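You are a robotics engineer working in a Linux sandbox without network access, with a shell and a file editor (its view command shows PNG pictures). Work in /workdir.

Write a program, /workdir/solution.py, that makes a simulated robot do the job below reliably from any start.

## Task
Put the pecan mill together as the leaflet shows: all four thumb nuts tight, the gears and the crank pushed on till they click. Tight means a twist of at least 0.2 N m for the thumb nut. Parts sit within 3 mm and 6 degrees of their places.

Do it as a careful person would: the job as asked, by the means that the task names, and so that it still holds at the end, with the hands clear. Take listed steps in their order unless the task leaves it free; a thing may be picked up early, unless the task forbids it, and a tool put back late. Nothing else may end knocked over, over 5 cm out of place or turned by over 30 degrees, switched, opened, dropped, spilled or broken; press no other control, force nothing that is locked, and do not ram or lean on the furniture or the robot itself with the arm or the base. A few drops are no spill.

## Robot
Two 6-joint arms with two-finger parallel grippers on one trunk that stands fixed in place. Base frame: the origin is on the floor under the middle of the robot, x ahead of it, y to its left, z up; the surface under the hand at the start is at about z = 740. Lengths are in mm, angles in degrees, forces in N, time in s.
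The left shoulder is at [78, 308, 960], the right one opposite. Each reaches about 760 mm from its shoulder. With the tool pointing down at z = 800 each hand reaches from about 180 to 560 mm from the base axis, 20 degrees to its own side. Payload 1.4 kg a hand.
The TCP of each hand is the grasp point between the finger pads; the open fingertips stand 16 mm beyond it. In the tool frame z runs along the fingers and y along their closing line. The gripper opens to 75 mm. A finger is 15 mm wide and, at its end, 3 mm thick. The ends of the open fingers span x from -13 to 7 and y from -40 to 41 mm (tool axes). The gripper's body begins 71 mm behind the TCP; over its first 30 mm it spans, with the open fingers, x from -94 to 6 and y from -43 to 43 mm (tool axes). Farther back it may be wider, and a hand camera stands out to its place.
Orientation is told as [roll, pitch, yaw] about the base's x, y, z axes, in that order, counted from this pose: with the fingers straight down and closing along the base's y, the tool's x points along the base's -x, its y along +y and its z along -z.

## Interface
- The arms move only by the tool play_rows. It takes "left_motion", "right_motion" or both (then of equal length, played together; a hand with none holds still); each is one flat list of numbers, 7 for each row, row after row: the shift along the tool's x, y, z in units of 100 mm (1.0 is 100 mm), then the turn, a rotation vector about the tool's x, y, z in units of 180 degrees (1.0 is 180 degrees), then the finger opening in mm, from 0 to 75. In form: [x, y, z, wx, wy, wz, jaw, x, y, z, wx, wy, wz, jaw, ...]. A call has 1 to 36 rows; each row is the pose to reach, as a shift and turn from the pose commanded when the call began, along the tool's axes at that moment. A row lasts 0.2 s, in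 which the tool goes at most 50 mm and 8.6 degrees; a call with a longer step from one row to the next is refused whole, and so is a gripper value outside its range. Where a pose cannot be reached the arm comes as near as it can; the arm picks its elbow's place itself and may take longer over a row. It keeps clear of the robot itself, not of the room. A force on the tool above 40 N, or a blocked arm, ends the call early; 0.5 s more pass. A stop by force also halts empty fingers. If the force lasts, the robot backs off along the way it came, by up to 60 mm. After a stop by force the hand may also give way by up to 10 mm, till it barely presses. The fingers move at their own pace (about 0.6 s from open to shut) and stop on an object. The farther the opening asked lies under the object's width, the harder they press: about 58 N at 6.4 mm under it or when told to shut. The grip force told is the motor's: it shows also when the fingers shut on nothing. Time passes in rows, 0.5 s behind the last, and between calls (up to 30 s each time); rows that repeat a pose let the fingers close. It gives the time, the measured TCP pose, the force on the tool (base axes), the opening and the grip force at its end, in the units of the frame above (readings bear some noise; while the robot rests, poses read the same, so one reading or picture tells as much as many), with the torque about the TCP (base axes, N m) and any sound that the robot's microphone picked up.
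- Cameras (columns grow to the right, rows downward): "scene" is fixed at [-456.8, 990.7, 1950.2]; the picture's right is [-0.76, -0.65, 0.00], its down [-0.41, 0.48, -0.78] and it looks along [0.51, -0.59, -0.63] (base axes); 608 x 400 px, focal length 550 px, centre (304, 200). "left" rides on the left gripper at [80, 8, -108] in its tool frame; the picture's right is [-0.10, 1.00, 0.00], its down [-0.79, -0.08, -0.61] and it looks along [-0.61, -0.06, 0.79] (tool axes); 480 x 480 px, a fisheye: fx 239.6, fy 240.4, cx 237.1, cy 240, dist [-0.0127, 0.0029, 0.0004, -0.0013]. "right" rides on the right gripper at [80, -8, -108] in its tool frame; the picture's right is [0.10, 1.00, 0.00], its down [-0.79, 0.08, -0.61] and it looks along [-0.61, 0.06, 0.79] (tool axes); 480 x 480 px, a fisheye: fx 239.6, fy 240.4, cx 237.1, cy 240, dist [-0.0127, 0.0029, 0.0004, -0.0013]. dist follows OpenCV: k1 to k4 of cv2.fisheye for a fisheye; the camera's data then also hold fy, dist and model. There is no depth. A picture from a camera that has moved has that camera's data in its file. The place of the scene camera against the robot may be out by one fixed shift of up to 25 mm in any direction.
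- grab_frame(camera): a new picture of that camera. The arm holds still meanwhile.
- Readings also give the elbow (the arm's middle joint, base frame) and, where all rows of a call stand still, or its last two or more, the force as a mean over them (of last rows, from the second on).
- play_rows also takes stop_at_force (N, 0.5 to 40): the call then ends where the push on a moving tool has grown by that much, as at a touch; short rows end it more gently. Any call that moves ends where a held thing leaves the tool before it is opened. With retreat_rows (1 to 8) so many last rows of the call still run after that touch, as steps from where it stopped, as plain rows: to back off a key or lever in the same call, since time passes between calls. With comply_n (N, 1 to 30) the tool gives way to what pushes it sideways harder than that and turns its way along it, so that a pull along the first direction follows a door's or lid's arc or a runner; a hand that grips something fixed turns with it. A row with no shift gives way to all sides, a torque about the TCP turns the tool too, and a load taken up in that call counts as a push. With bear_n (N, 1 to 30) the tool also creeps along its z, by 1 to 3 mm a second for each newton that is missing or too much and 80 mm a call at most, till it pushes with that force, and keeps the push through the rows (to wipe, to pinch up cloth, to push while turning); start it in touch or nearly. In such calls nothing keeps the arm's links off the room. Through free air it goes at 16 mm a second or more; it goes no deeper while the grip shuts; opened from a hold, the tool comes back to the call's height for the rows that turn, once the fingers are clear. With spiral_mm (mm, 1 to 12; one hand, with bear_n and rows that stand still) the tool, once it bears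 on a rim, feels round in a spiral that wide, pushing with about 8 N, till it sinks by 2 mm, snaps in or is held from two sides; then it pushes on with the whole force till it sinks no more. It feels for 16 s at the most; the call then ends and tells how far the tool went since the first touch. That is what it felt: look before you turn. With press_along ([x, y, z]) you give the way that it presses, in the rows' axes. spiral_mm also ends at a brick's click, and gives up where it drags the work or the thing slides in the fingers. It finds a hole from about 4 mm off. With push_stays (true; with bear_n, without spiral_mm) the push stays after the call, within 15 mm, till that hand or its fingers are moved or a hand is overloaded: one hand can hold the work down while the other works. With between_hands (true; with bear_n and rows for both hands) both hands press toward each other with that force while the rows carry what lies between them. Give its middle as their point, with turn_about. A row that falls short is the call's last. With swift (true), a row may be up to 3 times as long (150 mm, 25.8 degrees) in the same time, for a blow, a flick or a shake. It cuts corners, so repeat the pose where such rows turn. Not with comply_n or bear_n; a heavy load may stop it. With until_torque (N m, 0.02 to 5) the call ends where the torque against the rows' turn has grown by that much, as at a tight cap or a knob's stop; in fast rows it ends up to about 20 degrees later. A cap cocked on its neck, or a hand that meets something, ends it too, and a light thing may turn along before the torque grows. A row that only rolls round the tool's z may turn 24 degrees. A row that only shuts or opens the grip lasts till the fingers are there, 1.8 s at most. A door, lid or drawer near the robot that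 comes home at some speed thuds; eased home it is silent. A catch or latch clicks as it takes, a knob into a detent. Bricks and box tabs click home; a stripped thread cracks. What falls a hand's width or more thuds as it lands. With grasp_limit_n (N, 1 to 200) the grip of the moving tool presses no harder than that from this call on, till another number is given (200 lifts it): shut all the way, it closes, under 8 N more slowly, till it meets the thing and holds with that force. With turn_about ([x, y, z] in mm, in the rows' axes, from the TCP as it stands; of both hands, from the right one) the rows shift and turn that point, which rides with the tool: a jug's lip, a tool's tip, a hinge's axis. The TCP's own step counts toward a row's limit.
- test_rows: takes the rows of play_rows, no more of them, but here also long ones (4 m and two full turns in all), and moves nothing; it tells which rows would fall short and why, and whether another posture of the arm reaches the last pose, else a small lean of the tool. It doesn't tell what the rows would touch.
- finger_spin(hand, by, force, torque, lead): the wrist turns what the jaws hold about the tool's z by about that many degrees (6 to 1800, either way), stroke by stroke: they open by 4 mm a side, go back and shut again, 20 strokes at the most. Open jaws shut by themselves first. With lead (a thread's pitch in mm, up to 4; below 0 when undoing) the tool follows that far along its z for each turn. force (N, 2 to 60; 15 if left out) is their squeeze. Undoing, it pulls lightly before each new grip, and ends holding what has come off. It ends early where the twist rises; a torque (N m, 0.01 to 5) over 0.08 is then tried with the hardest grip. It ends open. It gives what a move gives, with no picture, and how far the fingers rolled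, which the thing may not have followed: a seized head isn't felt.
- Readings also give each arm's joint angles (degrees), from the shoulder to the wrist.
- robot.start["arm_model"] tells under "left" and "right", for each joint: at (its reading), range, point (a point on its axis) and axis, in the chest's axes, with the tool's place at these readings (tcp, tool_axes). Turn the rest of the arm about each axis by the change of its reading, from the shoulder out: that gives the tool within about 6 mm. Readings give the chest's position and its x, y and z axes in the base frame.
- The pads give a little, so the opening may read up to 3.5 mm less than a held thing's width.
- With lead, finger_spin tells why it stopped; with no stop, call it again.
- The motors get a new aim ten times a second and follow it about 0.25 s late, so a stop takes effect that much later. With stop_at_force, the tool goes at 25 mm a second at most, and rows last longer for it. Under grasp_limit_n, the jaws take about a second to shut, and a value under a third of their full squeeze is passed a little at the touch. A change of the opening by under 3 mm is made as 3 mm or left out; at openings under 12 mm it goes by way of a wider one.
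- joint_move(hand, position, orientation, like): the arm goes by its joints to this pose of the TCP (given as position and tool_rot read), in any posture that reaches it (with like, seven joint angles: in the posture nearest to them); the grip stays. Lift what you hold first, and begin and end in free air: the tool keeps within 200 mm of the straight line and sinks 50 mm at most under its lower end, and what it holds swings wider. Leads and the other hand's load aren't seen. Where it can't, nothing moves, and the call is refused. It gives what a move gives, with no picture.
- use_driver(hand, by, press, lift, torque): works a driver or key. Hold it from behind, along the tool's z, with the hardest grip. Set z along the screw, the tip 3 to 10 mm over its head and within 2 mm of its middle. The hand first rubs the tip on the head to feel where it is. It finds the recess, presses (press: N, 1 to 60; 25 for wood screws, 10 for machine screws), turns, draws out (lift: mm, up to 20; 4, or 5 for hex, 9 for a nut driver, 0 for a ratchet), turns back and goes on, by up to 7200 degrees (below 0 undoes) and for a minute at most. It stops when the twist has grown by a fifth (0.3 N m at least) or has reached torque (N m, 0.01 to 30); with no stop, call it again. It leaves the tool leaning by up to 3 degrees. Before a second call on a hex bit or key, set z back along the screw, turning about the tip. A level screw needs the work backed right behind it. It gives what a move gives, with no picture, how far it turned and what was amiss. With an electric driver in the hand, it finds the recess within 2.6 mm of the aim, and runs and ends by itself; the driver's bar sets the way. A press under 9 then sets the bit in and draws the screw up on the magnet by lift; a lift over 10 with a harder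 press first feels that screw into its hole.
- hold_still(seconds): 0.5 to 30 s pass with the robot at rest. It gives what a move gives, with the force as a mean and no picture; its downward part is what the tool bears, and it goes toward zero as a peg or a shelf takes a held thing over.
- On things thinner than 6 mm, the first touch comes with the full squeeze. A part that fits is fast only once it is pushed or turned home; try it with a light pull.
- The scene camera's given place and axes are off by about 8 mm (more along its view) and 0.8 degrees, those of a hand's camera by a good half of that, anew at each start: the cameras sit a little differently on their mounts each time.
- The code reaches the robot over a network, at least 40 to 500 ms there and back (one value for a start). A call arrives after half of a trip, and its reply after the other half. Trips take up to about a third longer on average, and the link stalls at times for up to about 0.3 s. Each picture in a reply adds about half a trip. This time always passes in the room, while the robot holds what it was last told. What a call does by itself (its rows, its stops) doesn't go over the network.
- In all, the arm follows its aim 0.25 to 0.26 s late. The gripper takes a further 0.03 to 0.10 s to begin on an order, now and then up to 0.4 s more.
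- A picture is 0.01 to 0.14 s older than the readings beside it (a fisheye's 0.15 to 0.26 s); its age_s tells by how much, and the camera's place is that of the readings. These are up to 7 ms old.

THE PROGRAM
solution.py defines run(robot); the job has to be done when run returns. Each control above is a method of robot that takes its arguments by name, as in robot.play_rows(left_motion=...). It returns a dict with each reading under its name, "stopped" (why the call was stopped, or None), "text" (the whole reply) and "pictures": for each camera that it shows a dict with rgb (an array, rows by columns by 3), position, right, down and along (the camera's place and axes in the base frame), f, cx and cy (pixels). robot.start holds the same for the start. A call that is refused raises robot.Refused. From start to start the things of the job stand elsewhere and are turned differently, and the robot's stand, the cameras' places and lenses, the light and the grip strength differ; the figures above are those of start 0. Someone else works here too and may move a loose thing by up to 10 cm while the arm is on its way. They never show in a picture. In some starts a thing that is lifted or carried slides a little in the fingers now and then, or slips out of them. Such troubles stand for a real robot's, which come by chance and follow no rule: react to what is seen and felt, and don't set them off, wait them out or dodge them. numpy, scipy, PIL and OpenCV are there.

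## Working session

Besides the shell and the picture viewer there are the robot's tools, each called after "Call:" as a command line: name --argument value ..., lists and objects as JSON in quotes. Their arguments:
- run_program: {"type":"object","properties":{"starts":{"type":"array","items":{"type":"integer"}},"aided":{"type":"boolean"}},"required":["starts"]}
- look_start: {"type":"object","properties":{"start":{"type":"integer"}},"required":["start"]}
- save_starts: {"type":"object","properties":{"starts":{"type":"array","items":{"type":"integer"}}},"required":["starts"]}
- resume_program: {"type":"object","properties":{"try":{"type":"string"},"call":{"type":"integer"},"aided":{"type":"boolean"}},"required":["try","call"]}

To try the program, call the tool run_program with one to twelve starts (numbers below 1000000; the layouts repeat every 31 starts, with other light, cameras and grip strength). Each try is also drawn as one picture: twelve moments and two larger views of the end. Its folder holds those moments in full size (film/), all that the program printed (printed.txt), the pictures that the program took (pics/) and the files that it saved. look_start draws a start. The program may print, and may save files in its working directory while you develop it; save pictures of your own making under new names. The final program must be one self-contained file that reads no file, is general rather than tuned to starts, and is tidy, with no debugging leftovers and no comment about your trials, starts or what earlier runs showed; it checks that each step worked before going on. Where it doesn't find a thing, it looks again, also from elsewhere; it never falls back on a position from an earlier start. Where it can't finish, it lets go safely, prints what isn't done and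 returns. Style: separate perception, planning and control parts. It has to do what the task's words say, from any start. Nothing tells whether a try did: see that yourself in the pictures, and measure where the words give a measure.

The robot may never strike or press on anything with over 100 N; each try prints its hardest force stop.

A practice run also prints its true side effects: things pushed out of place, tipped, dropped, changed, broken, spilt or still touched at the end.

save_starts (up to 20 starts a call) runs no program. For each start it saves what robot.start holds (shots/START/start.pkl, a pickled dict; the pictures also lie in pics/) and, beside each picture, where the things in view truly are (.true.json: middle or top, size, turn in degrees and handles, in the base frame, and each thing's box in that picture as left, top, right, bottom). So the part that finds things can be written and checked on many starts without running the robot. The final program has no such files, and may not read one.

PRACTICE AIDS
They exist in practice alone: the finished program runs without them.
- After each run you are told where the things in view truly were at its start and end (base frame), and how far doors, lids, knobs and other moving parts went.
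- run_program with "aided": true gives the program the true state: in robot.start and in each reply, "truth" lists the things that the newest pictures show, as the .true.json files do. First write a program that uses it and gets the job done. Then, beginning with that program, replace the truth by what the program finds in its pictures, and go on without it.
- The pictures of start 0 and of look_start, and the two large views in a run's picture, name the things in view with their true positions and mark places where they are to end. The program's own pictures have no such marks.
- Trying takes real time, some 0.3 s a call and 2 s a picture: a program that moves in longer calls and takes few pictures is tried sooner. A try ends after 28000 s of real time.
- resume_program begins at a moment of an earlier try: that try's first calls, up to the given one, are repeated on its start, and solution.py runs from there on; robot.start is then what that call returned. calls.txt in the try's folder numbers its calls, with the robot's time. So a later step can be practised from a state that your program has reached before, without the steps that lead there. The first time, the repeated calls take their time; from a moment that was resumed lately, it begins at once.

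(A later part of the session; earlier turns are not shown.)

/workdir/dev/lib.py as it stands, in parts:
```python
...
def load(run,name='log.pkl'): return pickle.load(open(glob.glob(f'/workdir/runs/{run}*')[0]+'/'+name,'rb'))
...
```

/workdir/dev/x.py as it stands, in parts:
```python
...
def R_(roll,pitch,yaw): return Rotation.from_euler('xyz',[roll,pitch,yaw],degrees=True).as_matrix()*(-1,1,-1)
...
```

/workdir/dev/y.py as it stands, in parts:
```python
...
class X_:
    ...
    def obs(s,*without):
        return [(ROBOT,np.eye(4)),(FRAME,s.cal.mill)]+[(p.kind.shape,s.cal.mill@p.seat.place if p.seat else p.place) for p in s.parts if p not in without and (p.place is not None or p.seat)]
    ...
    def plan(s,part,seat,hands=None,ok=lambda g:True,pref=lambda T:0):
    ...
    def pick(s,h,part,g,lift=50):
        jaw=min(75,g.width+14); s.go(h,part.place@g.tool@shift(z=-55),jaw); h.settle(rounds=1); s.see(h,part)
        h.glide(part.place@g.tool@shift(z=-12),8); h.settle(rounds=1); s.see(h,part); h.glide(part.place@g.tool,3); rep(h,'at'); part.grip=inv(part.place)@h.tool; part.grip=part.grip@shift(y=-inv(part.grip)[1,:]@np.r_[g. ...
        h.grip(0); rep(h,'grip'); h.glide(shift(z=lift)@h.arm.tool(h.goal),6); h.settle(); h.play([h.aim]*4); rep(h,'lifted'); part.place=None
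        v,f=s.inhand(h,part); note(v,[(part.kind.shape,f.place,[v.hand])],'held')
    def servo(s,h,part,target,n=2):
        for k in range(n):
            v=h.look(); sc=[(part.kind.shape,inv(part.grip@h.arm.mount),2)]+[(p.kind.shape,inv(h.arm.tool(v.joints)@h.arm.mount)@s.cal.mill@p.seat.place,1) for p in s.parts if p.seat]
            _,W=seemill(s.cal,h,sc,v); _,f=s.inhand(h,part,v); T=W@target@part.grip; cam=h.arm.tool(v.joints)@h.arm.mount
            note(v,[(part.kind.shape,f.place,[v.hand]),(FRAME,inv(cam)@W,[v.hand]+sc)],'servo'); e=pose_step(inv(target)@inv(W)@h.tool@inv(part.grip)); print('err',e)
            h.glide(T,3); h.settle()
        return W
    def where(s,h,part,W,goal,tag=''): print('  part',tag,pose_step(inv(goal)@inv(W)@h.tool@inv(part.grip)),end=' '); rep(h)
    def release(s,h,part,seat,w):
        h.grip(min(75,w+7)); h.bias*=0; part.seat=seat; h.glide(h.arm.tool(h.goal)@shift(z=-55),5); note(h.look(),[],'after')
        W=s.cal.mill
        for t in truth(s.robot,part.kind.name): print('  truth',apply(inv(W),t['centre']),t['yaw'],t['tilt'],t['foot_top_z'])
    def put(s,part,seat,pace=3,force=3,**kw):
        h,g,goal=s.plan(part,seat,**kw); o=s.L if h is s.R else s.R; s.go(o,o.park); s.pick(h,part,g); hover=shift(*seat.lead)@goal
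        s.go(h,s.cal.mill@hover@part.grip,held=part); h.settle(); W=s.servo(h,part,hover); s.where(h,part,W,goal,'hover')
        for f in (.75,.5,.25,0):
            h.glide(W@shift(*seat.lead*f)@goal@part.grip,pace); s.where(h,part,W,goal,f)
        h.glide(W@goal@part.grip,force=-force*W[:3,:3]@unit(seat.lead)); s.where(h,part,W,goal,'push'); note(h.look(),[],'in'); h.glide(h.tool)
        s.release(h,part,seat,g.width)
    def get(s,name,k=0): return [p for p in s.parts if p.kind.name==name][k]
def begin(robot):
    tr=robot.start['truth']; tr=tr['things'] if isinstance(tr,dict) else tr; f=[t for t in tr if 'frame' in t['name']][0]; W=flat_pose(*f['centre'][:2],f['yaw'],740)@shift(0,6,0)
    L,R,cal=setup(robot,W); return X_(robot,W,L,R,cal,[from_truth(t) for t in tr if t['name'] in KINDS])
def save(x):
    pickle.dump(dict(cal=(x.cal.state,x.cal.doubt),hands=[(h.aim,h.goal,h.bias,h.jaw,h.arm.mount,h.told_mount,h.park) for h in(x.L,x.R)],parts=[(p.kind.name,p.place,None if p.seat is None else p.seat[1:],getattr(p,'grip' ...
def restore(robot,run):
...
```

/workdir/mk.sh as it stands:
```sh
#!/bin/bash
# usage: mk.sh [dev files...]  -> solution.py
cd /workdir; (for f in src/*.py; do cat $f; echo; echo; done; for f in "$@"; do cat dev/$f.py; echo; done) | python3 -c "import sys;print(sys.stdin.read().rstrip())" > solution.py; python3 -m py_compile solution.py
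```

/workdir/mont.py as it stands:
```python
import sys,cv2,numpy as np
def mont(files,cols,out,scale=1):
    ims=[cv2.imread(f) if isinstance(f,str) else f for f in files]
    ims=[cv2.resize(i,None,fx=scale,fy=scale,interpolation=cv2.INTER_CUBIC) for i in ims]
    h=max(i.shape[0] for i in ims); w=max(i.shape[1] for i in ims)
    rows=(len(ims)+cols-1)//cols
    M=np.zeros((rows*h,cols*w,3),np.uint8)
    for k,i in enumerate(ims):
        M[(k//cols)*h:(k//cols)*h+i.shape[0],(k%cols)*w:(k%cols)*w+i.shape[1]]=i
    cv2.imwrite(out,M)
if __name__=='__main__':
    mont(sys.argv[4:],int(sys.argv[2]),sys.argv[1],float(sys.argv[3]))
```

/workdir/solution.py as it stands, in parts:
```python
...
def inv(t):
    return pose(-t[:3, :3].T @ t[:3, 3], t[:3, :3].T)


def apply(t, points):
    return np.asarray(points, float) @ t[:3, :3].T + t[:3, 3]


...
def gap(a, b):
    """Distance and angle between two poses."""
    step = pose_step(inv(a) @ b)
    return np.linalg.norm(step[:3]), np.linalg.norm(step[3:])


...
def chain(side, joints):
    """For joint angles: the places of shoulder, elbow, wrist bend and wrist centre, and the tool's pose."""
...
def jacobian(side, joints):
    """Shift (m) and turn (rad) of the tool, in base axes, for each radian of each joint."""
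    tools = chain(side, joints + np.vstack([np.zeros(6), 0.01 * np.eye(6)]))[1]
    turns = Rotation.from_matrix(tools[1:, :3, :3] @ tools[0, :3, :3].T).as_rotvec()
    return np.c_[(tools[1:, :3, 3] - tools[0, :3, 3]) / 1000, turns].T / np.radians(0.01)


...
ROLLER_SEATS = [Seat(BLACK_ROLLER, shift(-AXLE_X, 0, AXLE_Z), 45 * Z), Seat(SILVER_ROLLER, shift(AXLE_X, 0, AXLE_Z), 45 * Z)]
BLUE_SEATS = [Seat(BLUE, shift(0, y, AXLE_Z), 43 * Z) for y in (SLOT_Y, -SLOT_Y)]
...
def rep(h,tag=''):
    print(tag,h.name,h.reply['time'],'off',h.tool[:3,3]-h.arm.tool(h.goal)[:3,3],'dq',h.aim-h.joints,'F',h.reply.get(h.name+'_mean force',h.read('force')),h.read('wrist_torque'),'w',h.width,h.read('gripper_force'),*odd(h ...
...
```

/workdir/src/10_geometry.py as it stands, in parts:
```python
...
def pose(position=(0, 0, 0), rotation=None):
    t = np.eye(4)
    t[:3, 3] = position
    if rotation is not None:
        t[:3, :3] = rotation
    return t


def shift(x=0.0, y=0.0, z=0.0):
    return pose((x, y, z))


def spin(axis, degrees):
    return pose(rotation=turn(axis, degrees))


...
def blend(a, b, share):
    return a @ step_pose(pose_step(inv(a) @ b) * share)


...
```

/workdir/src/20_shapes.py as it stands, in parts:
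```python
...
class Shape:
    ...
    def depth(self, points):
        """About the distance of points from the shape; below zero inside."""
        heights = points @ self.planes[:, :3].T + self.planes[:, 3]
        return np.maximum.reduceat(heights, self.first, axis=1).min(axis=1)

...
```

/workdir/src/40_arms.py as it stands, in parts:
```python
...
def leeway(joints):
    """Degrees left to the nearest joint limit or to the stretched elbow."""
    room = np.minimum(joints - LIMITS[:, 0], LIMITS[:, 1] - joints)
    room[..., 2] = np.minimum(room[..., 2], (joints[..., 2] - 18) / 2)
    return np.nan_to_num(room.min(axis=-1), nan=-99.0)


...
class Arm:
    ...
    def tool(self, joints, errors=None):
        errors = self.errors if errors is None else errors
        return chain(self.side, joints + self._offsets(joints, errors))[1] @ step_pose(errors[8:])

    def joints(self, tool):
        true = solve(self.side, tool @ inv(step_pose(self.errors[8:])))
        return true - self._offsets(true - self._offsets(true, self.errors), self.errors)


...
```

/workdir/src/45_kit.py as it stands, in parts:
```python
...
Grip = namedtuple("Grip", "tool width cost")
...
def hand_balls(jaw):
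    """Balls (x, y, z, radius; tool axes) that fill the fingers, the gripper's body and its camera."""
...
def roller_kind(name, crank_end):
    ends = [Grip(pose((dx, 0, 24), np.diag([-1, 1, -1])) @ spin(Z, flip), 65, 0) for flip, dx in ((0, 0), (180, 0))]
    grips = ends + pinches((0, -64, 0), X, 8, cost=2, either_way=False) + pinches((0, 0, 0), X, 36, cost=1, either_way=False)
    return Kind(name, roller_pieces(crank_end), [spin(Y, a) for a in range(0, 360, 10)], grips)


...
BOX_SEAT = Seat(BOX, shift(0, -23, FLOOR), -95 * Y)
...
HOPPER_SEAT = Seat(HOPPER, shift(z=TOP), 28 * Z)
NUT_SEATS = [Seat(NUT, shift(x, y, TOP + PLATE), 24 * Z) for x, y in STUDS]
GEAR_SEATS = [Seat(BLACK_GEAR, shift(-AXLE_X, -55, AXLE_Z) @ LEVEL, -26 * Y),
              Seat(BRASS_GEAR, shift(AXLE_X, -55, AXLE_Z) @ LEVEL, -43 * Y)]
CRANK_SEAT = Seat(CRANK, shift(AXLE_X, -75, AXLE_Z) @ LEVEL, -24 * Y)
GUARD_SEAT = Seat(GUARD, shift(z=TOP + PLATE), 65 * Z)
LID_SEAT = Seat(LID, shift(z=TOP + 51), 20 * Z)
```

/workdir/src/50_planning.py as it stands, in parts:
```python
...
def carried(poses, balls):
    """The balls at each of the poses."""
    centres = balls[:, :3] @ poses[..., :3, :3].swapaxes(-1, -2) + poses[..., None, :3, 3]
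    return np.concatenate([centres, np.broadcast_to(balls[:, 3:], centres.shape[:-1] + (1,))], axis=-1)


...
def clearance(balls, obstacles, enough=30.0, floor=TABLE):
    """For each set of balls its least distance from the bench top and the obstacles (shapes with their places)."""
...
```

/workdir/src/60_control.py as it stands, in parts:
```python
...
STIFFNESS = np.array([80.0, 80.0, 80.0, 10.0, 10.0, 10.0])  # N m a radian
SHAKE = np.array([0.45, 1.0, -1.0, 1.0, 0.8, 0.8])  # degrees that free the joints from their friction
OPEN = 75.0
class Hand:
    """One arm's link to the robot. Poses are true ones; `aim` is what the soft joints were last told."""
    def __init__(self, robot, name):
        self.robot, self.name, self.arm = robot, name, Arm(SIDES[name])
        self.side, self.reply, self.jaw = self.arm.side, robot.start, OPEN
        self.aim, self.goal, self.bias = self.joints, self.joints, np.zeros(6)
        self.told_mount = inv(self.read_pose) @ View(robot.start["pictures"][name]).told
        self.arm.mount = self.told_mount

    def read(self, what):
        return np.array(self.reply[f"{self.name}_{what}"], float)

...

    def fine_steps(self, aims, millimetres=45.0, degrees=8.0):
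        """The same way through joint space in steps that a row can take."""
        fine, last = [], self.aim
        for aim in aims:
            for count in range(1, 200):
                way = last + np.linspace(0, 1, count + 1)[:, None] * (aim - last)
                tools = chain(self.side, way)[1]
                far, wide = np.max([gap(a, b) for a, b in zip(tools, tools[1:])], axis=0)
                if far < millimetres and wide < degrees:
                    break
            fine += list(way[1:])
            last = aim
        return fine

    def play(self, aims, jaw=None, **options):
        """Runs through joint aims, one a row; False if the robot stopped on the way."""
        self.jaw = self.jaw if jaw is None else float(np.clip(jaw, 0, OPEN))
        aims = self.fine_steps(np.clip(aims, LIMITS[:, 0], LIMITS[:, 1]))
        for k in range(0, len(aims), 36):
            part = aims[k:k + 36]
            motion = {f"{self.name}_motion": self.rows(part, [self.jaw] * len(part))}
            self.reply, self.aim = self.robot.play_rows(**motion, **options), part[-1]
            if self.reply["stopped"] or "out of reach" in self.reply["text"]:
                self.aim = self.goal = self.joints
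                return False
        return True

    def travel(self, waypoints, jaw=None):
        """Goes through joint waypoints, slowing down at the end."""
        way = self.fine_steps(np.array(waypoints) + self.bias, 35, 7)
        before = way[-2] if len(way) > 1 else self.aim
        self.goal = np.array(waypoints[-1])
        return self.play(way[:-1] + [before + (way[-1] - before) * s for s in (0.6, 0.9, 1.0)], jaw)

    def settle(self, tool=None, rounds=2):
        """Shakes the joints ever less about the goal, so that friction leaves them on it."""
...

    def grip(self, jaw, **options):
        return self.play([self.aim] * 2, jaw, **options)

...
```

View /workdir/v/a.jpg

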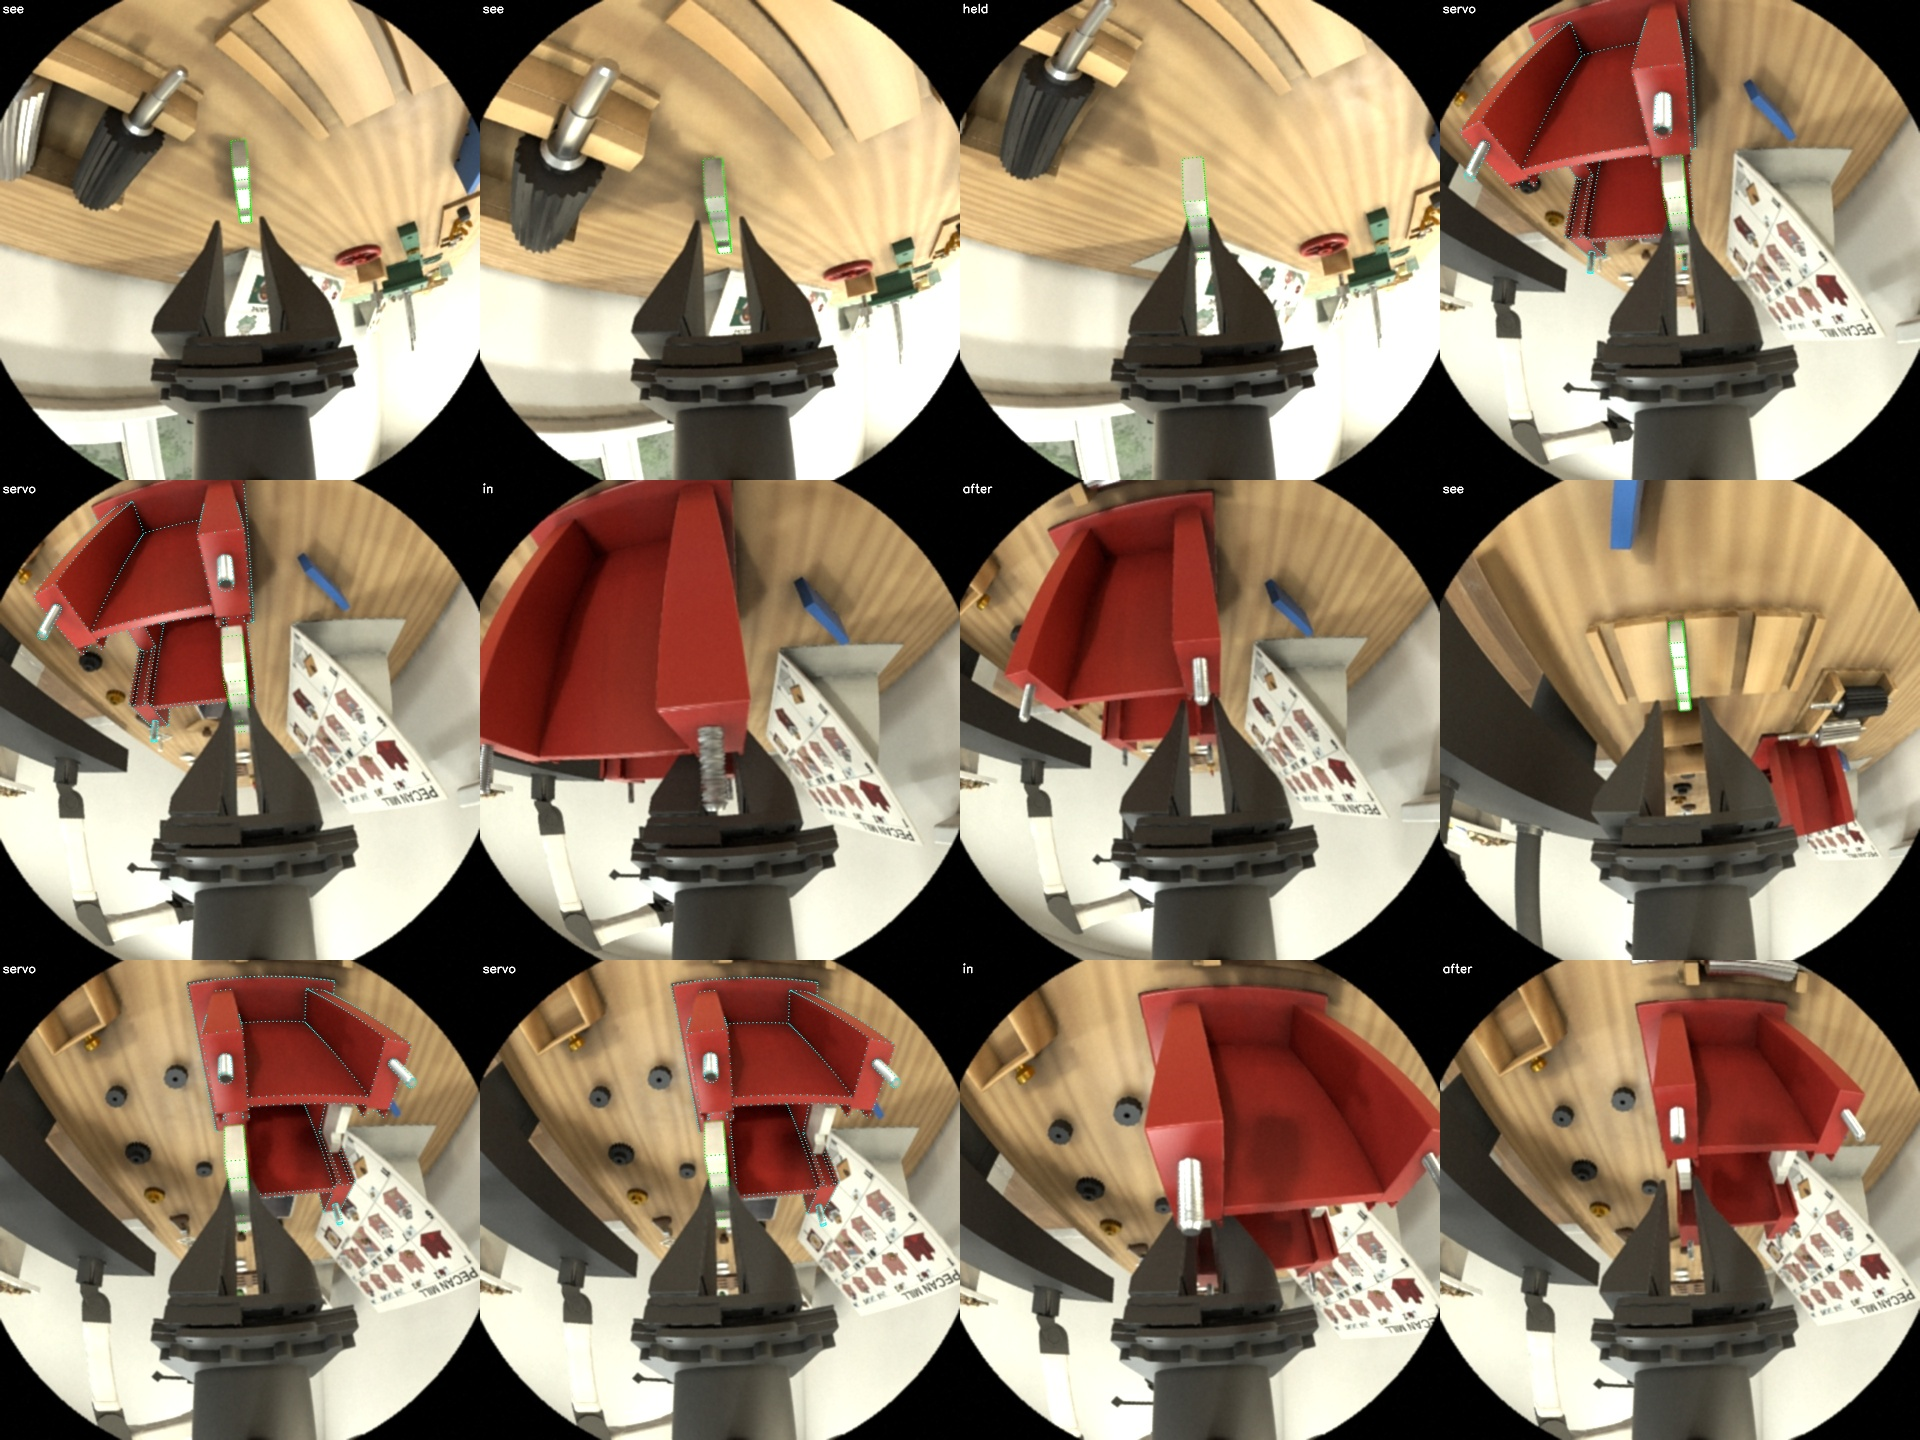

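View /workdir/runs/012_start28/film.png

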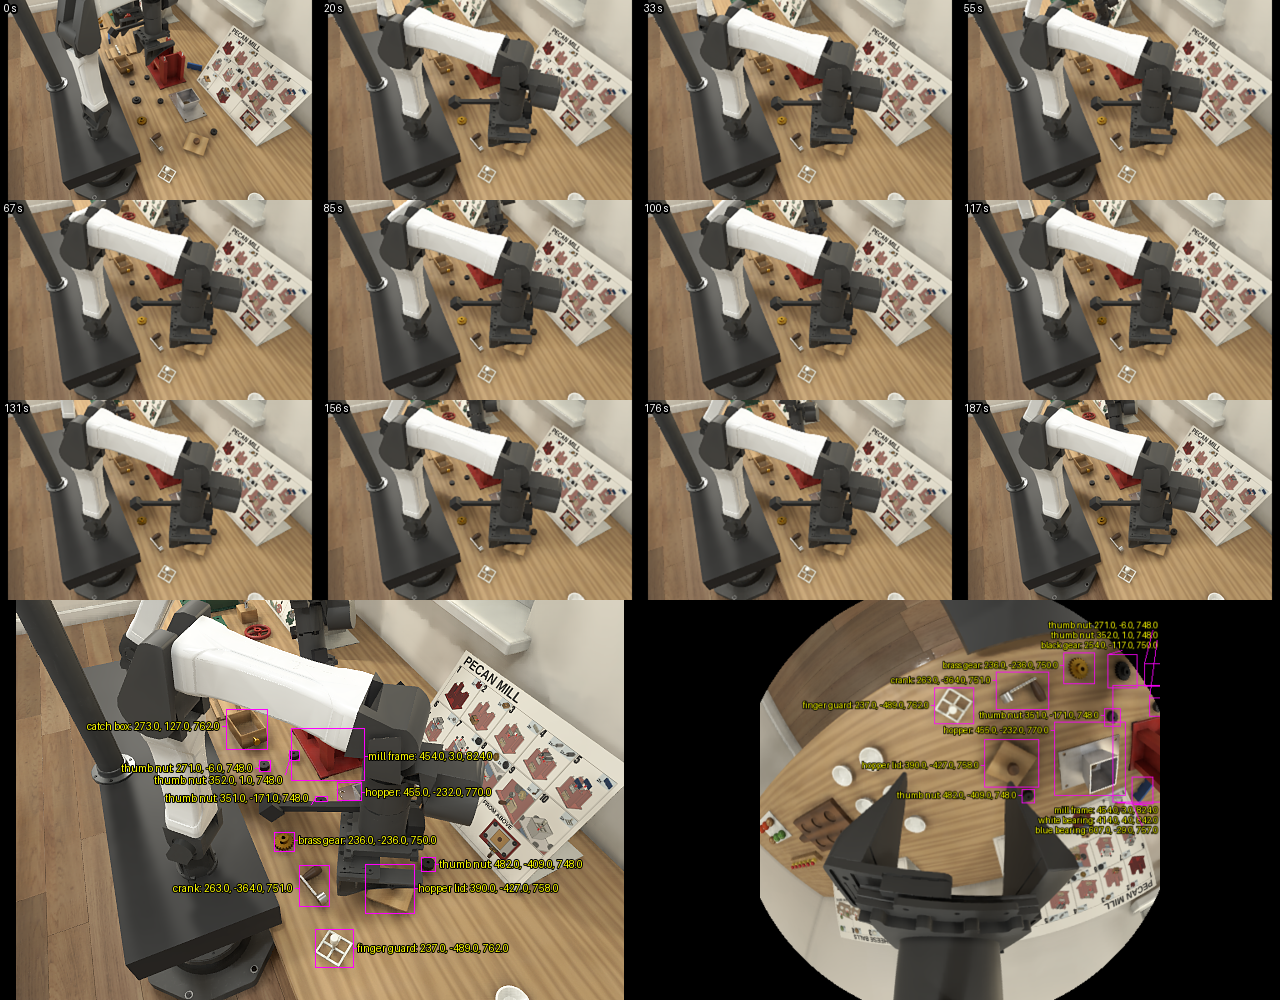

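```bash
cd /workdir; cat > dev/e7.py <<'E'
FK=np.array([0.22,0.72,0.42,0.45,0.48,0.45])
def run(robot):
    h=Hand(robot,'right'); rng=np.random.default_rng(1); log=[]
    V=[(0,1,0),(0,1,1),(.7,1,0),(.7,1,.5),(1.2,1,0),(1.2,1,.3),(.7,2,0),(.7,2,.3),(1.8,1,0),(1.0,2,0)]
    for T in [pose((380,-330,960),R_(0,-15,0)),pose((500,-330,960),R_(0,-40,0)),pose((330,-200,980),R_(0,-10,40)),pose((450,-300,990),R_(-10,-25,80)),pose((400,-400,950),R_(15,-25,-40)),pose((520,-300,980),R_(0,-50,10))]:
        q=h.arm.joints(T)
        if leeway(q)<4: print('skip',q); continue
        for vi,(a,n,ff) in enumerate(V):
          for rep_ in range(2):
            h.travel([q+rng.normal(0,1.5,6),q])
            G=shift(*rng.normal(0,1.5,2),-24)@T
            way=h.arm.joints(np.array([blend(T,G,s) for s in np.linspace(0,1,9)[1:]])); d=way[-1]-h.joints
            lead=ff*FK*np.tanh(d/.3)
            aims=[w+lead+a*SHAKE*(-1)**(k//n) for k,w in enumerate([*way,way[-1],way[-1]])]
            h.play(aims+[way[-1]+lead])
            log.append((vi,q,d,h.joints-way[-1],h.tool[:3,3]-G[:3,3]))
    pickle.dump((V,log),open('log.pkl','wb'))
    for vi,v in enumerate(V):
        e=np.array([l[4] for l in log if l[0]==vi]); j=np.array([l[3] for l in log if l[0]==vi])
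        print(v,'mean',e.mean(0),'rms',np.sqrt((e**2).mean(0)),'joint mean',j.mean(0),'sd',j.std(0))
E
./mk.sh x e7
```

```text
(no output)
```

Call:
run_program --starts '[28,14]'

```text
start 28: the program ran to its end; ended at 540 s after 240 calls; force stops 0; side effects: none; picture: runs/013_start28/film.png
truly, at the start (base frame, mm): mill frame middle [454.0, 3.0, 824.0], turned -91.0 degrees; catch box middle [273.0, 127.0, 762.0], turned 6.0 degrees; white bearing middle [465.0, 313.0, 752.0], turned -129.0 degrees; blue bearing middle [269.0, 410.0, 757.0], turned 76.0 degrees; white bearing middle [280.0, 265.0, 758.0], turned -90.0 degrees; blue bearing middle [607.0, -29.0, 757.0], turned 135.0 degrees; black roller middle [471.0, 215.0, 769.0], turned -90.0 degrees; silver roller middle [463.0, 147.0, 769.0], turned -90.0 degrees; hopper middle [455.0, -232.0, 770.0], turned -91.0 degrees; finger guard middle [237.0, -489.0, 762.0], turned 124.0 degrees; hopper lid middle [390.0, -427.0, 758.0], turned 43.0 degrees; black gear middle [254.0, -117.0, 750.0], turned 52.0 degrees; brass gear middle [236.0, -236.0, 750.0], turned 139.0 degrees; crank middle [263.0, -364.0, 751.0], turned 158.0 degrees; thumb nut middle [352.0, 1.0, 748.0], turned 179.0 degrees; thumb nut middle [271.0, -6.0, 748.0], turned -37.0 degrees
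truly, at the end (base frame, mm): mill frame middle [454.0, 3.0, 824.0], turned -91.0 degrees; catch box middle [273.0, 127.0, 762.0], turned 6.0 degrees; white bearing middle [465.0, 313.0, 752.0], turned -129.0 degrees; blue bearing middle [269.0, 410.0, 757.0], turned 76.0 degrees; white bearing middle [280.0, 265.0, 758.0], turned -90.0 degrees; blue bearing middle [607.0, -29.0, 757.0], turned 135.0 degrees; black roller middle [471.0, 215.0, 769.0], turned -90.0 degrees; silver roller middle [463.0, 147.0, 769.0], turned -90.0 degrees; hopper middle [455.0, -232.0, 770.0], turned -91.0 degrees; finger guard middle [237.0, -489.0, 762.0], turned 124.0 degrees; hopper lid middle [390.0, -427.0, 758.0], turned 43.0 degrees; black gear middle [254.0, -117.0, 750.0], turned 52.0 degrees; brass gear middle [236.0, -236.0, 750.0], turned 139.0 degrees; crank middle [263.0, -364.0, 751.0], turned 158.0 degrees; thumb nut middle [352.0, 1.0, 748.0], turned 179.0 degrees; thumb nut middle [271.0, -6.0, 748.0], turned -37.0 degrees
(0, 1, 0) mean [0.09 0.16 3.06] rms [0.54 0.91 3.55] joint mean [ 0.08 -0.19 -0.42  0.5   0.15  0.05] sd [0.11 0.32 0.11 0.14 0.3  0.25]
(0, 1, 1) mean [-0.42  0.29 -0.96] rms [0.7  0.58 1.2 ] joint mean [ 0.05  0.05  0.12 -0.04  0.02  0.05] sd [0.09 0.17 0.24 0.19 0.1  0.11]
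(0.7, 1, 0) mean [0.1  0.25 1.26] rms [0.39 0.85 1.91] joint mean [ 0.06 -0.2   0.03 -0.07  0.03 -0.05] sd [0.14 0.15 0.15 0.14 0.08 0.1 ]
(0.7, 1, 0.5) mean [-0.2   0.26 -1.25] rms [0.59 0.71 1.67] joint mean [ 0.04 -0.03  0.31 -0.31 -0.01 -0.14] sd [0.1  0.15 0.16 0.14 0.12 0.12]
(1.2, 1, 0) mean [0.07 0.52 0.44] rms [0.5  0.76 1.03] joint mean [ 0.06 -0.21  0.21 -0.25 -0.08 -0.17] sd [0.09 0.11 0.21 0.14 0.12 0.12]
(1.2, 1, 0.3) mean [ 0.11  0.51 -0.98] rms [0.46 0.69 1.33] joint mean [ 0.07 -0.06  0.36 -0.45 -0.04 -0.2 ] sd [0.09 0.15 0.13 0.13 0.15 0.1 ]
(0.7, 2, 0) mean [-0.97  0.31 -0.26] rms [1.19 0.47 0.88] joint mean [ 0.11 -0.01 -0.    0.24  0.17  0.14] sd [0.05 0.17 0.21 0.16 0.08 0.08]
(0.7, 2, 0.3) mean [-1.32  0.42 -1.48] rms [1.43 0.69 2.  ] joint mean [0.13 0.06 0.17 0.15 0.21 0.13] sd [0.07 0.19 0.2  0.24 0.19 0.12]
(1.8, 1, 0) mean [-0.42  0.63 -1.02] rms [0.94 0.92 1.26] joint mean [ 0.04 -0.2   0.53 -0.53 -0.19 -0.22] sd [0.1  0.05 0.17 0.18 0.09 0.11]
(1.0, 2, 0) mean [-1.37 -0.13 -1.17] rms [1.51 0.66 1.44] joint mean [0.08 0.1  0.03 0.31 0.31 0.22] sd [0.09 0.14 0.19 0.09 0.13 0.09]

start 14: the program ran to its end; ended at 542 s after 240 calls; force stops 0; side effects: none; picture: runs/013_start14/film.png
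truly, at the start (base frame, mm): mill frame middle [389.0, -102.0, 824.0], turned 0.0 degrees; catch box middle [314.0, 87.0, 762.0], turned 137.0 degrees; white bearing middle [275.0, 386.0, 752.0], turned 41.0 degrees; blue bearing middle [543.0, 308.0, 757.0], turned -108.0 degrees; white bearing middle [571.0, -7.0, 752.0], turned -96.0 degrees; blue bearing middle [450.0, 133.0, 757.0], turned -105.0 degrees; black roller middle [575.0, 202.0, 769.0], turned -85.0 degrees; silver roller middle [572.0, 134.0, 769.0], turned -85.0 degrees; hopper middle [523.0, -287.0, 770.0], turned -80.0 degrees; finger guard middle [395.0, -318.0, 762.0], turned 74.0 degrees; hopper lid middle [454.0, -546.0, 758.0], turned 24.0 degrees; black gear middle [251.0, -162.0, 750.0], turned 6.0 degrees; brass gear middle [261.0, -291.0, 750.0], turned 62.0 degrees; crank middle [386.0, -412.0, 751.0], turned -19.0 degrees; thumb nut middle [545.0, -101.0, 748.0], turned 103.0 degrees; thumb nut middle [331.0, -264.0, 748.0], turned -176.0 degrees
truly, at the end (base frame, mm): mill frame middle [389.0, -102.0, 824.0], turned 0.0 degrees; catch box middle [314.0, 87.0, 762.0], turned 137.0 degrees; white bearing middle [275.0, 386.0, 752.0], turned 41.0 degrees; blue bearing middle [543.0, 308.0, 757.0], turned -108.0 degrees; white bearing middle [571.0, -7.0, 752.0], turned -96.0 degrees; blue bearing middle [450.0, 133.0, 757.0], turned -105.0 degrees; black roller middle [575.0, 202.0, 769.0], turned -85.0 degrees; silver roller middle [572.0, 134.0, 769.0], turned -85.0 degrees; hopper middle [523.0, -287.0, 770.0], turned -80.0 degrees; finger guard middle [395.0, -318.0, 762.0], turned 74.0 degrees; hopper lid middle [454.0, -546.0, 758.0], turned 24.0 degrees; black gear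 middle [251.0, -162.0, 750.0], turned 6.0 degrees; brass gear middle [261.0, -291.0, 750.0], turned 62.0 degrees; crank middle [386.0, -412.0, 751.0], turned -19.0 degrees; thumb nut middle [545.0, -101.0, 748.0], turned 103.0 degrees; thumb nut middle [331.0, -264.0, 748.0], turned -176.0 degrees
(0, 1, 0) mean [ 0.33 -0.68  3.41] rms [0.71 1.41 3.72] joint mean [-0.03 -0.24 -0.43  0.46  0.14 -0.05] sd [0.17 0.25 0.26 0.21 0.33 0.2 ]
(0, 1, 1) mean [-0.06  0.12 -0.42] rms [0.41 0.5  1.33] joint mean [ 0.03  0.15 -0.15  0.18  0.06  0.05] sd [0.07 0.16 0.15 0.19 0.12 0.08]
(0.7, 1, 0) mean [ 0.24 -0.25  1.87] rms [0.47 0.76 2.06] joint mean [-0.01 -0.18 -0.15  0.12  0.03 -0.17] sd [0.13 0.15 0.18 0.15 0.11 0.16]
(0.7, 1, 0.5) mean [ 0.41 -0.1  -0.3 ] rms [0.63 0.66 1.33] joint mean [-0.01  0.03  0.04 -0.16 -0.02 -0.16] sd [0.07 0.18 0.16 0.18 0.17 0.14]
(1.2, 1, 0) mean [0.03 0.04 0.34] rms [0.82 0.85 0.95] joint mean [ 0.01 -0.14  0.12 -0.14 -0.01 -0.24] sd [0.1  0.13 0.2  0.17 0.13 0.08]
(1.2, 1, 0.3) mean [ 0.23 -0.09 -0.9 ] rms [0.84 0.57 1.39] joint mean [ 0.01 -0.01  0.29 -0.41 -0.01 -0.19] sd [0.1  0.14 0.23 0.17 0.13 0.14]
(0.7, 2, 0) mean [-0.53 -0.27  0.46] rms [0.81 0.78 1.3 ] joint mean [ 0.01 -0.01 -0.15  0.33  0.13  0.03] sd [0.09 0.22 0.17 0.18 0.11 0.11]
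(0.7, 2, 0.3) mean [-0.7  -0.41 -1.26] rms [0.95 0.67 1.83] joint mean [0.02 0.13 0.05 0.1  0.19 0.05] sd [0.09 0.21 0.15 0.16 0.11 0.15]
(1.8, 1, 0) mean [-0.02 -0.21  0.27] rms [0.82 0.91 0.94] joint mean [-0.06 -0.23  0.31 -0.36 -0.15 -0.33] sd [0.14 0.12 0.17 0.14 0.13 0.13]
(1.0, 2, 0) mean [-0.41 -0.95 -1.23] rms [1.03 1.15 1.42] joint mean [-0.03  0.3  -0.2   0.33  0.3   0.09] sd [0.08 0.16 0.16 0.19 0.12 0.1 ]
```

```bash
cd /workdir; ls -l --time-style=full-iso runs/013_start*/printed.txt runs/013_start*/solution.py runs/013*/film.png; python3 - <<'E'
import re
s=open('src/60_control.py').read()
a=s.index('    def travel('); b=s.index('    def grip(')
s=s[:a]+'''    def follow(self, way, force=(0, 0, 0), twist=0.0, jaw=None, **options):
        """Runs through joint positions, aiming beyond each by the joints' friction, the load and a force to push with."""
        aims, at, lead = [], self.joints, np.zeros(6)
        for joints in way:
            moving = abs(joints - at) > 0.08
            at, lead = np.where(moving, joints, at), np.where(moving, np.sign(joints - at) * FRICTION, lead)
            rates = jacobian(self.side, joints)
            lever = (chain(self.side, joints)[1][:3, :3] @ self.load[:3]) / 1000
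            wrench = np.r_[force + self.load[3] * Z, np.cross(lever, self.load[3] * Z)]
            aims.append(joints + lead + np.degrees(rates.T @ wrench / STIFFNESS))
        self.goal = np.array(way[-1])
        return self.play(aims, jaw, **options)

    def travel(self, waypoints, jaw=None):
        """Goes through joint waypoints, slowing down at the end."""
        way = self.fine_steps(waypoints, self.goal, 35, 6.5)
        before = way[-2] if len(way) > 1 else self.goal
        return self.follow(way[:-1] + [before + (way[-1] - before) * s for s in (0.55, 0.8, 0.93, 1.0)], jaw=jaw)

    def glide(self, *tools, pace=4.0, **options):
        """Moves the tool straight through poses, so many mm a row."""
        way = []
        for start, end in zip([self.arm.tool(self.goal), *tools], tools):
            far, wide = gap(start, end)
            way += [blend(start, end, s) for s in np.linspace(0, 1, int(max(far, 2 * wide) / pace) + 2)[1:]]
        return self.follow(self.arm.joints(np.array(way + way[-1:])), **options)

'''+s[b:]
s=s.replace("def fine_steps(self, aims, millimetres=45.0, degrees=8.0):","def fine_steps(self, aims, last, millimetres=48.0, degrees=8.4):").replace("fine, last = [], self.aim","fine = []").replace("LIMITS[:, 1]))\n        for k","LIMITS[:, 1]), self.aim)\n        for k")
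s=s.replace("SHAKE = np.array([0.45, 1.0, -1.0, 1.0, 0.8, 0.8])  # degrees that free the joints from their friction","FRICTION = np.array([0.22, 0.7, 0.42, 0.45, 0.45, 0.45])  # degrees by which each joint trails its aim")
s=s.replace("self.aim, self.goal, self.bias = self.joints, self.joints, np.zeros(6)","self.aim, self.goal, self.load = self.joints, self.joints, np.zeros(4)")
open('src/60_control.py','w').write(s)
s=open('dev/y.py').read()
s=s.replace("; h.settle(rounds=1)","").replace("; h.settle()","").replace("h.bias*=0; ","h.load=np.zeros(4); ").replace("h.bias,","h.load,")
s=re.sub(r"h\.glide\(([^;\n]*?),(8|3|6|5|pace)\)",lambda m:f"h.glide({m.group(1)},pace={m.group(2)})",s)
s=s.replace("h.aim,h.goal,h.load,h.jaw,h.arm.mount,h.told_mount,h.park=v;","h.aim,h.goal,h.load,h.jaw,h.arm.mount,h.told_mount,h.park=v; h.load=h.load if len(h.load)==4 else np.zeros(4);")
s=s.replace("rep(h,'lifted'); part.place=None","rep(h,'lifted'); part.place=None; s.weigh(h,part)")
s=s.replace("    def servo(","""    def weigh(s,h,part):
        T=h.arm.tool(h.goal); m=[]
        for d in (8,-8):
            h.glide(shift(z=d)@T,T,pace=3); m.append(h.goal-h.joints)
        c=apply(inv(part.grip),part.kind.shape.centre); r=np.degrees(jacobian(h.side,h.goal).T@np.r_[Z,np.cross(T[:3,:3]@c/1000,Z)]/STIFFNESS); m=np.mean(m,0); w=r@m/(r@r)
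        print('weight',round(w,2),r,m); h.load=np.r_[c,max(w,0)]
    def servo(""")
open('dev/y.py','w').write(s)
E
grep -n "glide" dev/y.py; cat > dev/e8.py <<'E'
def run(robot):
    x=restore(robot,'012')
    x.put(x.get('black roller'),ROLLER_SEATS[0],ok=lambda g:g.width>60); x.put(x.get('silver roller'),ROLLER_SEATS[1],ok=lambda g:g.width>60)
    x.put(x.get('blue bearing',0),BLUE_SEATS[1]); x.put(x.get('blue bearing',1),BLUE_SEATS[0]); save(x)
E
./mk.sh x y e8; tail -3 runs/012_start28/calls.txt
```

```text
-rw-r--r-- 1 agent agent 1577249 1970-01-01 00:00:00.000000000 +0000 runs/013_start14/film.png
-rw-r--r-- 1 agent agent    1413 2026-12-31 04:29:42.537555197 +0000 runs/013_start14/printed.txt
-rw-r--r-- 1 agent agent   46114 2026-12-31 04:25:12.426498702 +0000 runs/013_start14/solution.py
-rw-r--r-- 1 agent agent 1589658 1970-01-01 00:00:00.000000000 +0000 runs/013_start28/film.png
-rw-r--r-- 1 agent agent    1401 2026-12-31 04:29:41.271510722 +0000 runs/013_start28/printed.txt
-rw-r--r-- 1 agent agent   46114 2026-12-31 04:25:12.023123771 +0000 runs/013_start28/solution.py
51:        h.glide(part.place@g.tool@shift(z=-12),pace=8); s.see(h,part); h.glide(part.place@g.tool,pace=3); rep(h,'at'); part.grip=inv(part.place)@h.tool; part.grip=part.grip@shift(y=-inv(part.grip)[1,:]@np.r_[g.tool[:3,3],1]*-1)
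52:        h.grip(0); rep(h,'grip'); h.glide(shift(z=lift)@h.arm.tool(h.goal),pace=6); h.play([h.aim]*4); rep(h,'lifted'); part.place=None; s.weigh(h,part)
57:            h.glide(shift(z=d)@T,T,pace=3); m.append(h.goal-h.joints)
65:            h.glide(T,pace=3)
69:        h.grip(min(75,w+7)); h.load=np.zeros(4); part.seat=seat; h.glide(h.arm.tool(h.goal)@shift(z=-55),pace=5); note(h.look(),[],'after')
76:            h.glide(W@shift(*seat.lead*f)@goal@part.grip,pace=pace); s.where(h,part,W,goal,f)
77:        h.glide(W@goal@part.grip,force=-force*W[:3,:3]@unit(seat.lead)); s.where(h,part,W,goal,'push'); note(h.look(),[],'in'); h.glide(h.tool)
84 186.8 s play_rows
85 187.0 s grab_frame
86 187.2 s grab_frame
```

Call:
resume_program --try "012_start28" --call 86 --aided true

```text
start 28: the program crashed; ended at 190 s after 2 calls; force stops 0; side effects: none; picture: runs/014_start28/film.png
truly, at the start (base frame, mm): mill frame middle [454.0, 3.0, 824.0], turned -91.0 degrees; catch box middle [273.0, 127.0, 762.0], turned 6.0 degrees; white bearing middle [465.0, 313.0, 752.0], turned -129.0 degrees; blue bearing middle [269.0, 410.0, 757.0], turned 76.0 degrees; white bearing middle [280.0, 265.0, 758.0], turned -90.0 degrees; blue bearing middle [607.0, -29.0, 757.0], turned 135.0 degrees; black roller middle [471.0, 215.0, 769.0], turned -90.0 degrees; silver roller middle [463.0, 147.0, 769.0], turned -90.0 degrees; hopper middle [455.0, -232.0, 770.0], turned -91.0 degrees; finger guard middle [237.0, -489.0, 762.0], turned 124.0 degrees; hopper lid middle [390.0, -427.0, 758.0], turned 43.0 degrees; black gear middle [254.0, -117.0, 750.0], turned 52.0 degrees; brass gear middle [236.0, -236.0, 750.0], turned 139.0 degrees; crank middle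 [263.0, -364.0, 751.0], turned 158.0 degrees; thumb nut middle [352.0, 1.0, 748.0], turned 179.0 degrees; thumb nut middle [271.0, -6.0, 748.0], turned -37.0 degrees
truly, at the end (base frame, mm): mill frame middle [454.0, 3.0, 824.0], turned -91.0 degrees; catch box middle [273.0, 127.0, 762.0], turned 6.0 degrees; white bearing middle [502.0, 3.0, 842.0], turned 89.0 degrees; blue bearing middle [269.0, 410.0, 757.0], turned 76.0 degrees; white bearing middle [414.0, 4.0, 842.0], turned -91.0 degrees; blue bearing middle [607.0, -29.0, 757.0], turned 135.0 degrees; black roller middle [471.0, 215.0, 769.0], turned -90.0 degrees; silver roller middle [463.0, 147.0, 769.0], turned -90.0 degrees; hopper middle [455.0, -232.0, 770.0], turned -91.0 degrees; finger guard middle [237.0, -489.0, 762.0], turned 124.0 degrees; hopper lid middle [390.0, -427.0, 758.0], turned 43.0 degrees; black gear middle [254.0, -117.0, 750.0], turned 52.0 degrees; brass gear middle [236.0, -236.0, 750.0], turned 139.0 degrees; crank middle [263.0, -364.0, 751.0], turned 158.0 degrees; thumb nut middle [352.0, 1.0, 748.0], turned 179.0 degrees; thumb nut middle [271.0, -6.0, 748.0], turned -37.0 degrees
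Traceback (most recent call last):
  File "solution.py", line 1032, in run
    x.put(x.get('black roller'),ROLLER_SEATS[0],ok=lambda g:g.width>60); x.put(x.get('silver roller'),ROLLER_SEATS[1],ok=lambda g:g.width>60)
    ~~~~~^^^^^^^^^^^^^^^^^^^^^^^^^^^^^^^^^^^^^^^^^^^^^^^^^^^^^^^^^^^^^^
  File "solution.py", line 1008, in put
    h,g,goal=s.plan(part,seat,**kw); o=s.L if h is s.R else s.R; s.go(o,o.park); s.pick(h,part,g); hover=shift(*seat.lead)@goal
             ~~~~~~^^^^^^^^^^^^^^^^
  File "solution.py", line 973, in plan
    assert np.isfinite(best[0]),k.name
           ~~~~~~~~~~~^^^^^^^^^
AssertionError: black roller
```

```bash
cd /workdir; sed -i 's/@shift(0,6,0)/@shift(0,4,0)/' dev/y.py; cat > dev/off.py <<'E'
exec(open('/workdir/dev/lib.py').read())
for _f in ('x','y'): exec(open(f'/workdir/dev/{_f}.py').read())
class Fake:
    def hold_still(s,**k): return pickle.load(open('/workdir/shots/28/start.pkl','rb'))
E
cat > dev/t4.py <<'E'
exec(open('/workdir/dev/off.py').read())
x=restore(Fake(),'012'); p=x.get('black roller'); k=p.kind; h=x.L; W=x.cal.mill
G=[g for g in k.grips if g.width>60]; print(len(G),len(k.grips))
ends = [Grip(pose((dx, 0, 24), np.diag([-1, 1, -1])) @ spin(Z, flip), 65, 0) for flip, dx in ((0, 0), (180, 0))]
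for g in ends:
    b=hand_balls(71); d=k.shape.depth(apply(g.tool,b[:,:3]))-b[:,3]; print(d.min(),b[d.argmin()])
    for a in range(-40,41,10):
        T=p.place@spin(Y,a)@g.tool; Q=W@ROLLER_SEATS[0].place@spin(Y,a)@g.tool
        print(a,h.arm.joints(T),leeway(h.arm.joints(T)).round(),clearance(carried(T[None],hand_balls(75)),x.obs(p)),'|',[(leeway(hh.arm.joints(Q)).round()) for hh in (x.L,x.R)],clearance(carried(Q[None],hand_balls(70)),x.obs(p)))
E
python3 dev/t4.py
```

```text
2 118
1.3536336107693165 [ -1.   -36.82  14.     1.32]
-40 [  0.38  43.81  91.31  43.89  49.75 -92.24] 26.0 [30.] | [np.float64(34.0), np.float64(-99.0)] [-7.]
-30 [  4.67  41.95  91.38  43.09  59.84 -87.28] 31.0 [30.] | [np.float64(29.0), np.float64(-99.0)] [-6.03]
-20 [  9.14  41.7   90.    43.92  70.   -82.91] 35.0 [30.] | [np.float64(23.0), np.float64(-99.0)] [-3.5]
-10 [ 13.61  43.03  87.28  46.09  80.04 -78.81] 35.0 [30.] | [np.float64(16.0), np.float64(-99.0)] [0.98]
0 [ 17.89  45.89  83.26  49.51  89.8  -74.75] 33.0 [28.26] | [np.float64(-3.0), np.float64(-8.0)] [7.7]
10 [ 21.81  50.22  77.86  54.23  99.13 -70.55] 30.0 [11.1] | [np.float64(-99.0), np.float64(-5.0)] [2.92]
20 [ 25.28  56.02  70.87  60.41 107.95 -66.03] 26.0 [-5.21] | [np.float64(-99.0), np.float64(-3.0)] [-8.48]
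30 [ 28.22  63.39  61.81  68.45 116.17 -60.97] 20.0 [-18.45] | [np.float64(-99.0), np.float64(-2.0)] [-10.28]
40 [ 30.6   72.91  49.32  79.21 123.73 -55.13] 9.0 [-27.31] | [np.float64(-99.0), np.float64(-2.0)] [-18.]
1.3536336107393734 [-1.   36.82 14.    1.32]
-40 [-8.75 54.53 86.24 46.41 50.37 75.64] 34.0 [30.] | [np.float64(9.0), np.float64(-99.0)] [-15.18]
-30 [-5.74 49.53 89.07 44.33 59.91 80.52] 36.0 [30.] | [np.float64(8.0), np.float64(-99.0)] [-12.12]
-20 [-2.15 45.84 90.39 43.93 69.71 84.97] 33.0 [30.] | [np.float64(6.0), np.float64(-99.0)] [-8.93]
-10 [ 1.91 43.58 90.33 44.94 79.67 89.26] 29.0 [30.] | [np.float64(4.0), np.float64(-99.0)] [-5.4]
0 [ 6.27 42.83 88.91 47.27 89.66 93.63] 24.0 [24.45] | [np.float64(0.0), np.float64(-99.0)] [-3.7]
10 [10.75 43.7  86.11 50.95 99.49 98.29] 20.0 [2.88] | [np.float64(-4.0), np.float64(-99.0)] [-2.46]
20 [ 15.15  46.25  81.8   56.14 108.98 103.44] 15.0 [-12.47] | [np.float64(-99.0), np.float64(15.0)] [2.12]
30 [ 19.29  50.55  75.77  63.13 117.92 109.36] 9.0 [-12.59] | [np.float64(-99.0), np.float64(24.0)] [5.35]
40 [ 23.05  56.76  67.53  72.44 126.1  116.36] 2.0 [-12.68] | [np.float64(-99.0), np.float64(30.0)] [3.78]
```

```bash
cd /workdir; python3 - <<'E'
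s=open('src/45_kit.py').read()
s=s.replace("for flip, dx in ((0, 0), (180, 0))]","for flip in (0, 180) for dx in (-3, 0, 3)]").replace("range(0, 360, 10)], grips)","range(0, 360, 5)], grips)")
open('src/45_kit.py','w').write(s)
E
cat > dev/t4.py <<'E'
exec(open('/workdir/dev/off.py').read())
x=restore(Fake(),'012')
for n,s in (('black roller',ROLLER_SEATS[0]),('silver roller',ROLLER_SEATS[1]),('blue bearing',BLUE_SEATS[1]),('hopper',HOPPER_SEAT),('thumb nut',NUT_SEATS[0]),('thumb nut',NUT_SEATS[2]),('black gear',GEAR_SEATS[0]),('brass gear',GEAR_SEATS[1]),('crank',CRANK_SEAT),('finger guard',GUARD_SEAT),('hopper lid',LID_SEAT),('catch box',BOX_SEAT)):
    t=time.time()
    try: p=x.get(n); x.plan(p,s,ok=lambda g:g.width>60 or 'roller' not in n); p.seat=s
    except AssertionError: print('no',n)
    print(round(time.time()-t,1))
E
python3 dev/t4.py
```

```text
plan black roller 3.16 left 65 z [ 0.   -0.26 -0.97] -> [-0.   -0.17 -0.98]
0.1
plan silver roller 1.28 left 65 z [ 0.   -0.57 -0.82] -> [-0.   -0.57 -0.82]
0.1
plan blue bearing 1.94 left 10 z [ 0.12  0.49 -0.87] -> [-0.   -0.5  -0.87]
0.2
plan hopper 0.82 right 3.2 z [ 0.5   0.15 -0.85] -> [ 0.5   0.15 -0.85]
0.1
plan thumb nut 3.46 left 26 z [ 0.77 -0.01 -0.64] -> [ 0.66 -0.39 -0.64]
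0.2
plan thumb nut 3.42 left 26 z [ 0.25  0.24 -0.94] -> [-0.09 -0.33 -0.94]
0.2
plan black gear 1.94 right 20 z [-0.21  0.27 -0.94] -> [ 0.94  0.08 -0.33]
0.2
plan brass gear 2.17 right 20 z [-0.26  0.22 -0.94] -> [ 0.94 -0.01 -0.34]
0.1
no crank
0.0
plan finger guard 1.55 right 13.6 z [ 0.41  0.28 -0.87] -> [ 0.5  -0.   -0.87]
0.2
plan hopper lid 0.95 right 24 z [ 0.14 -0.63 -0.77] -> [ 0.33  0.55 -0.77]
0.2
no catch box
0.0
```

```bash
cd /workdir; ./mk.sh x y e8
```

```text
(no output)
```

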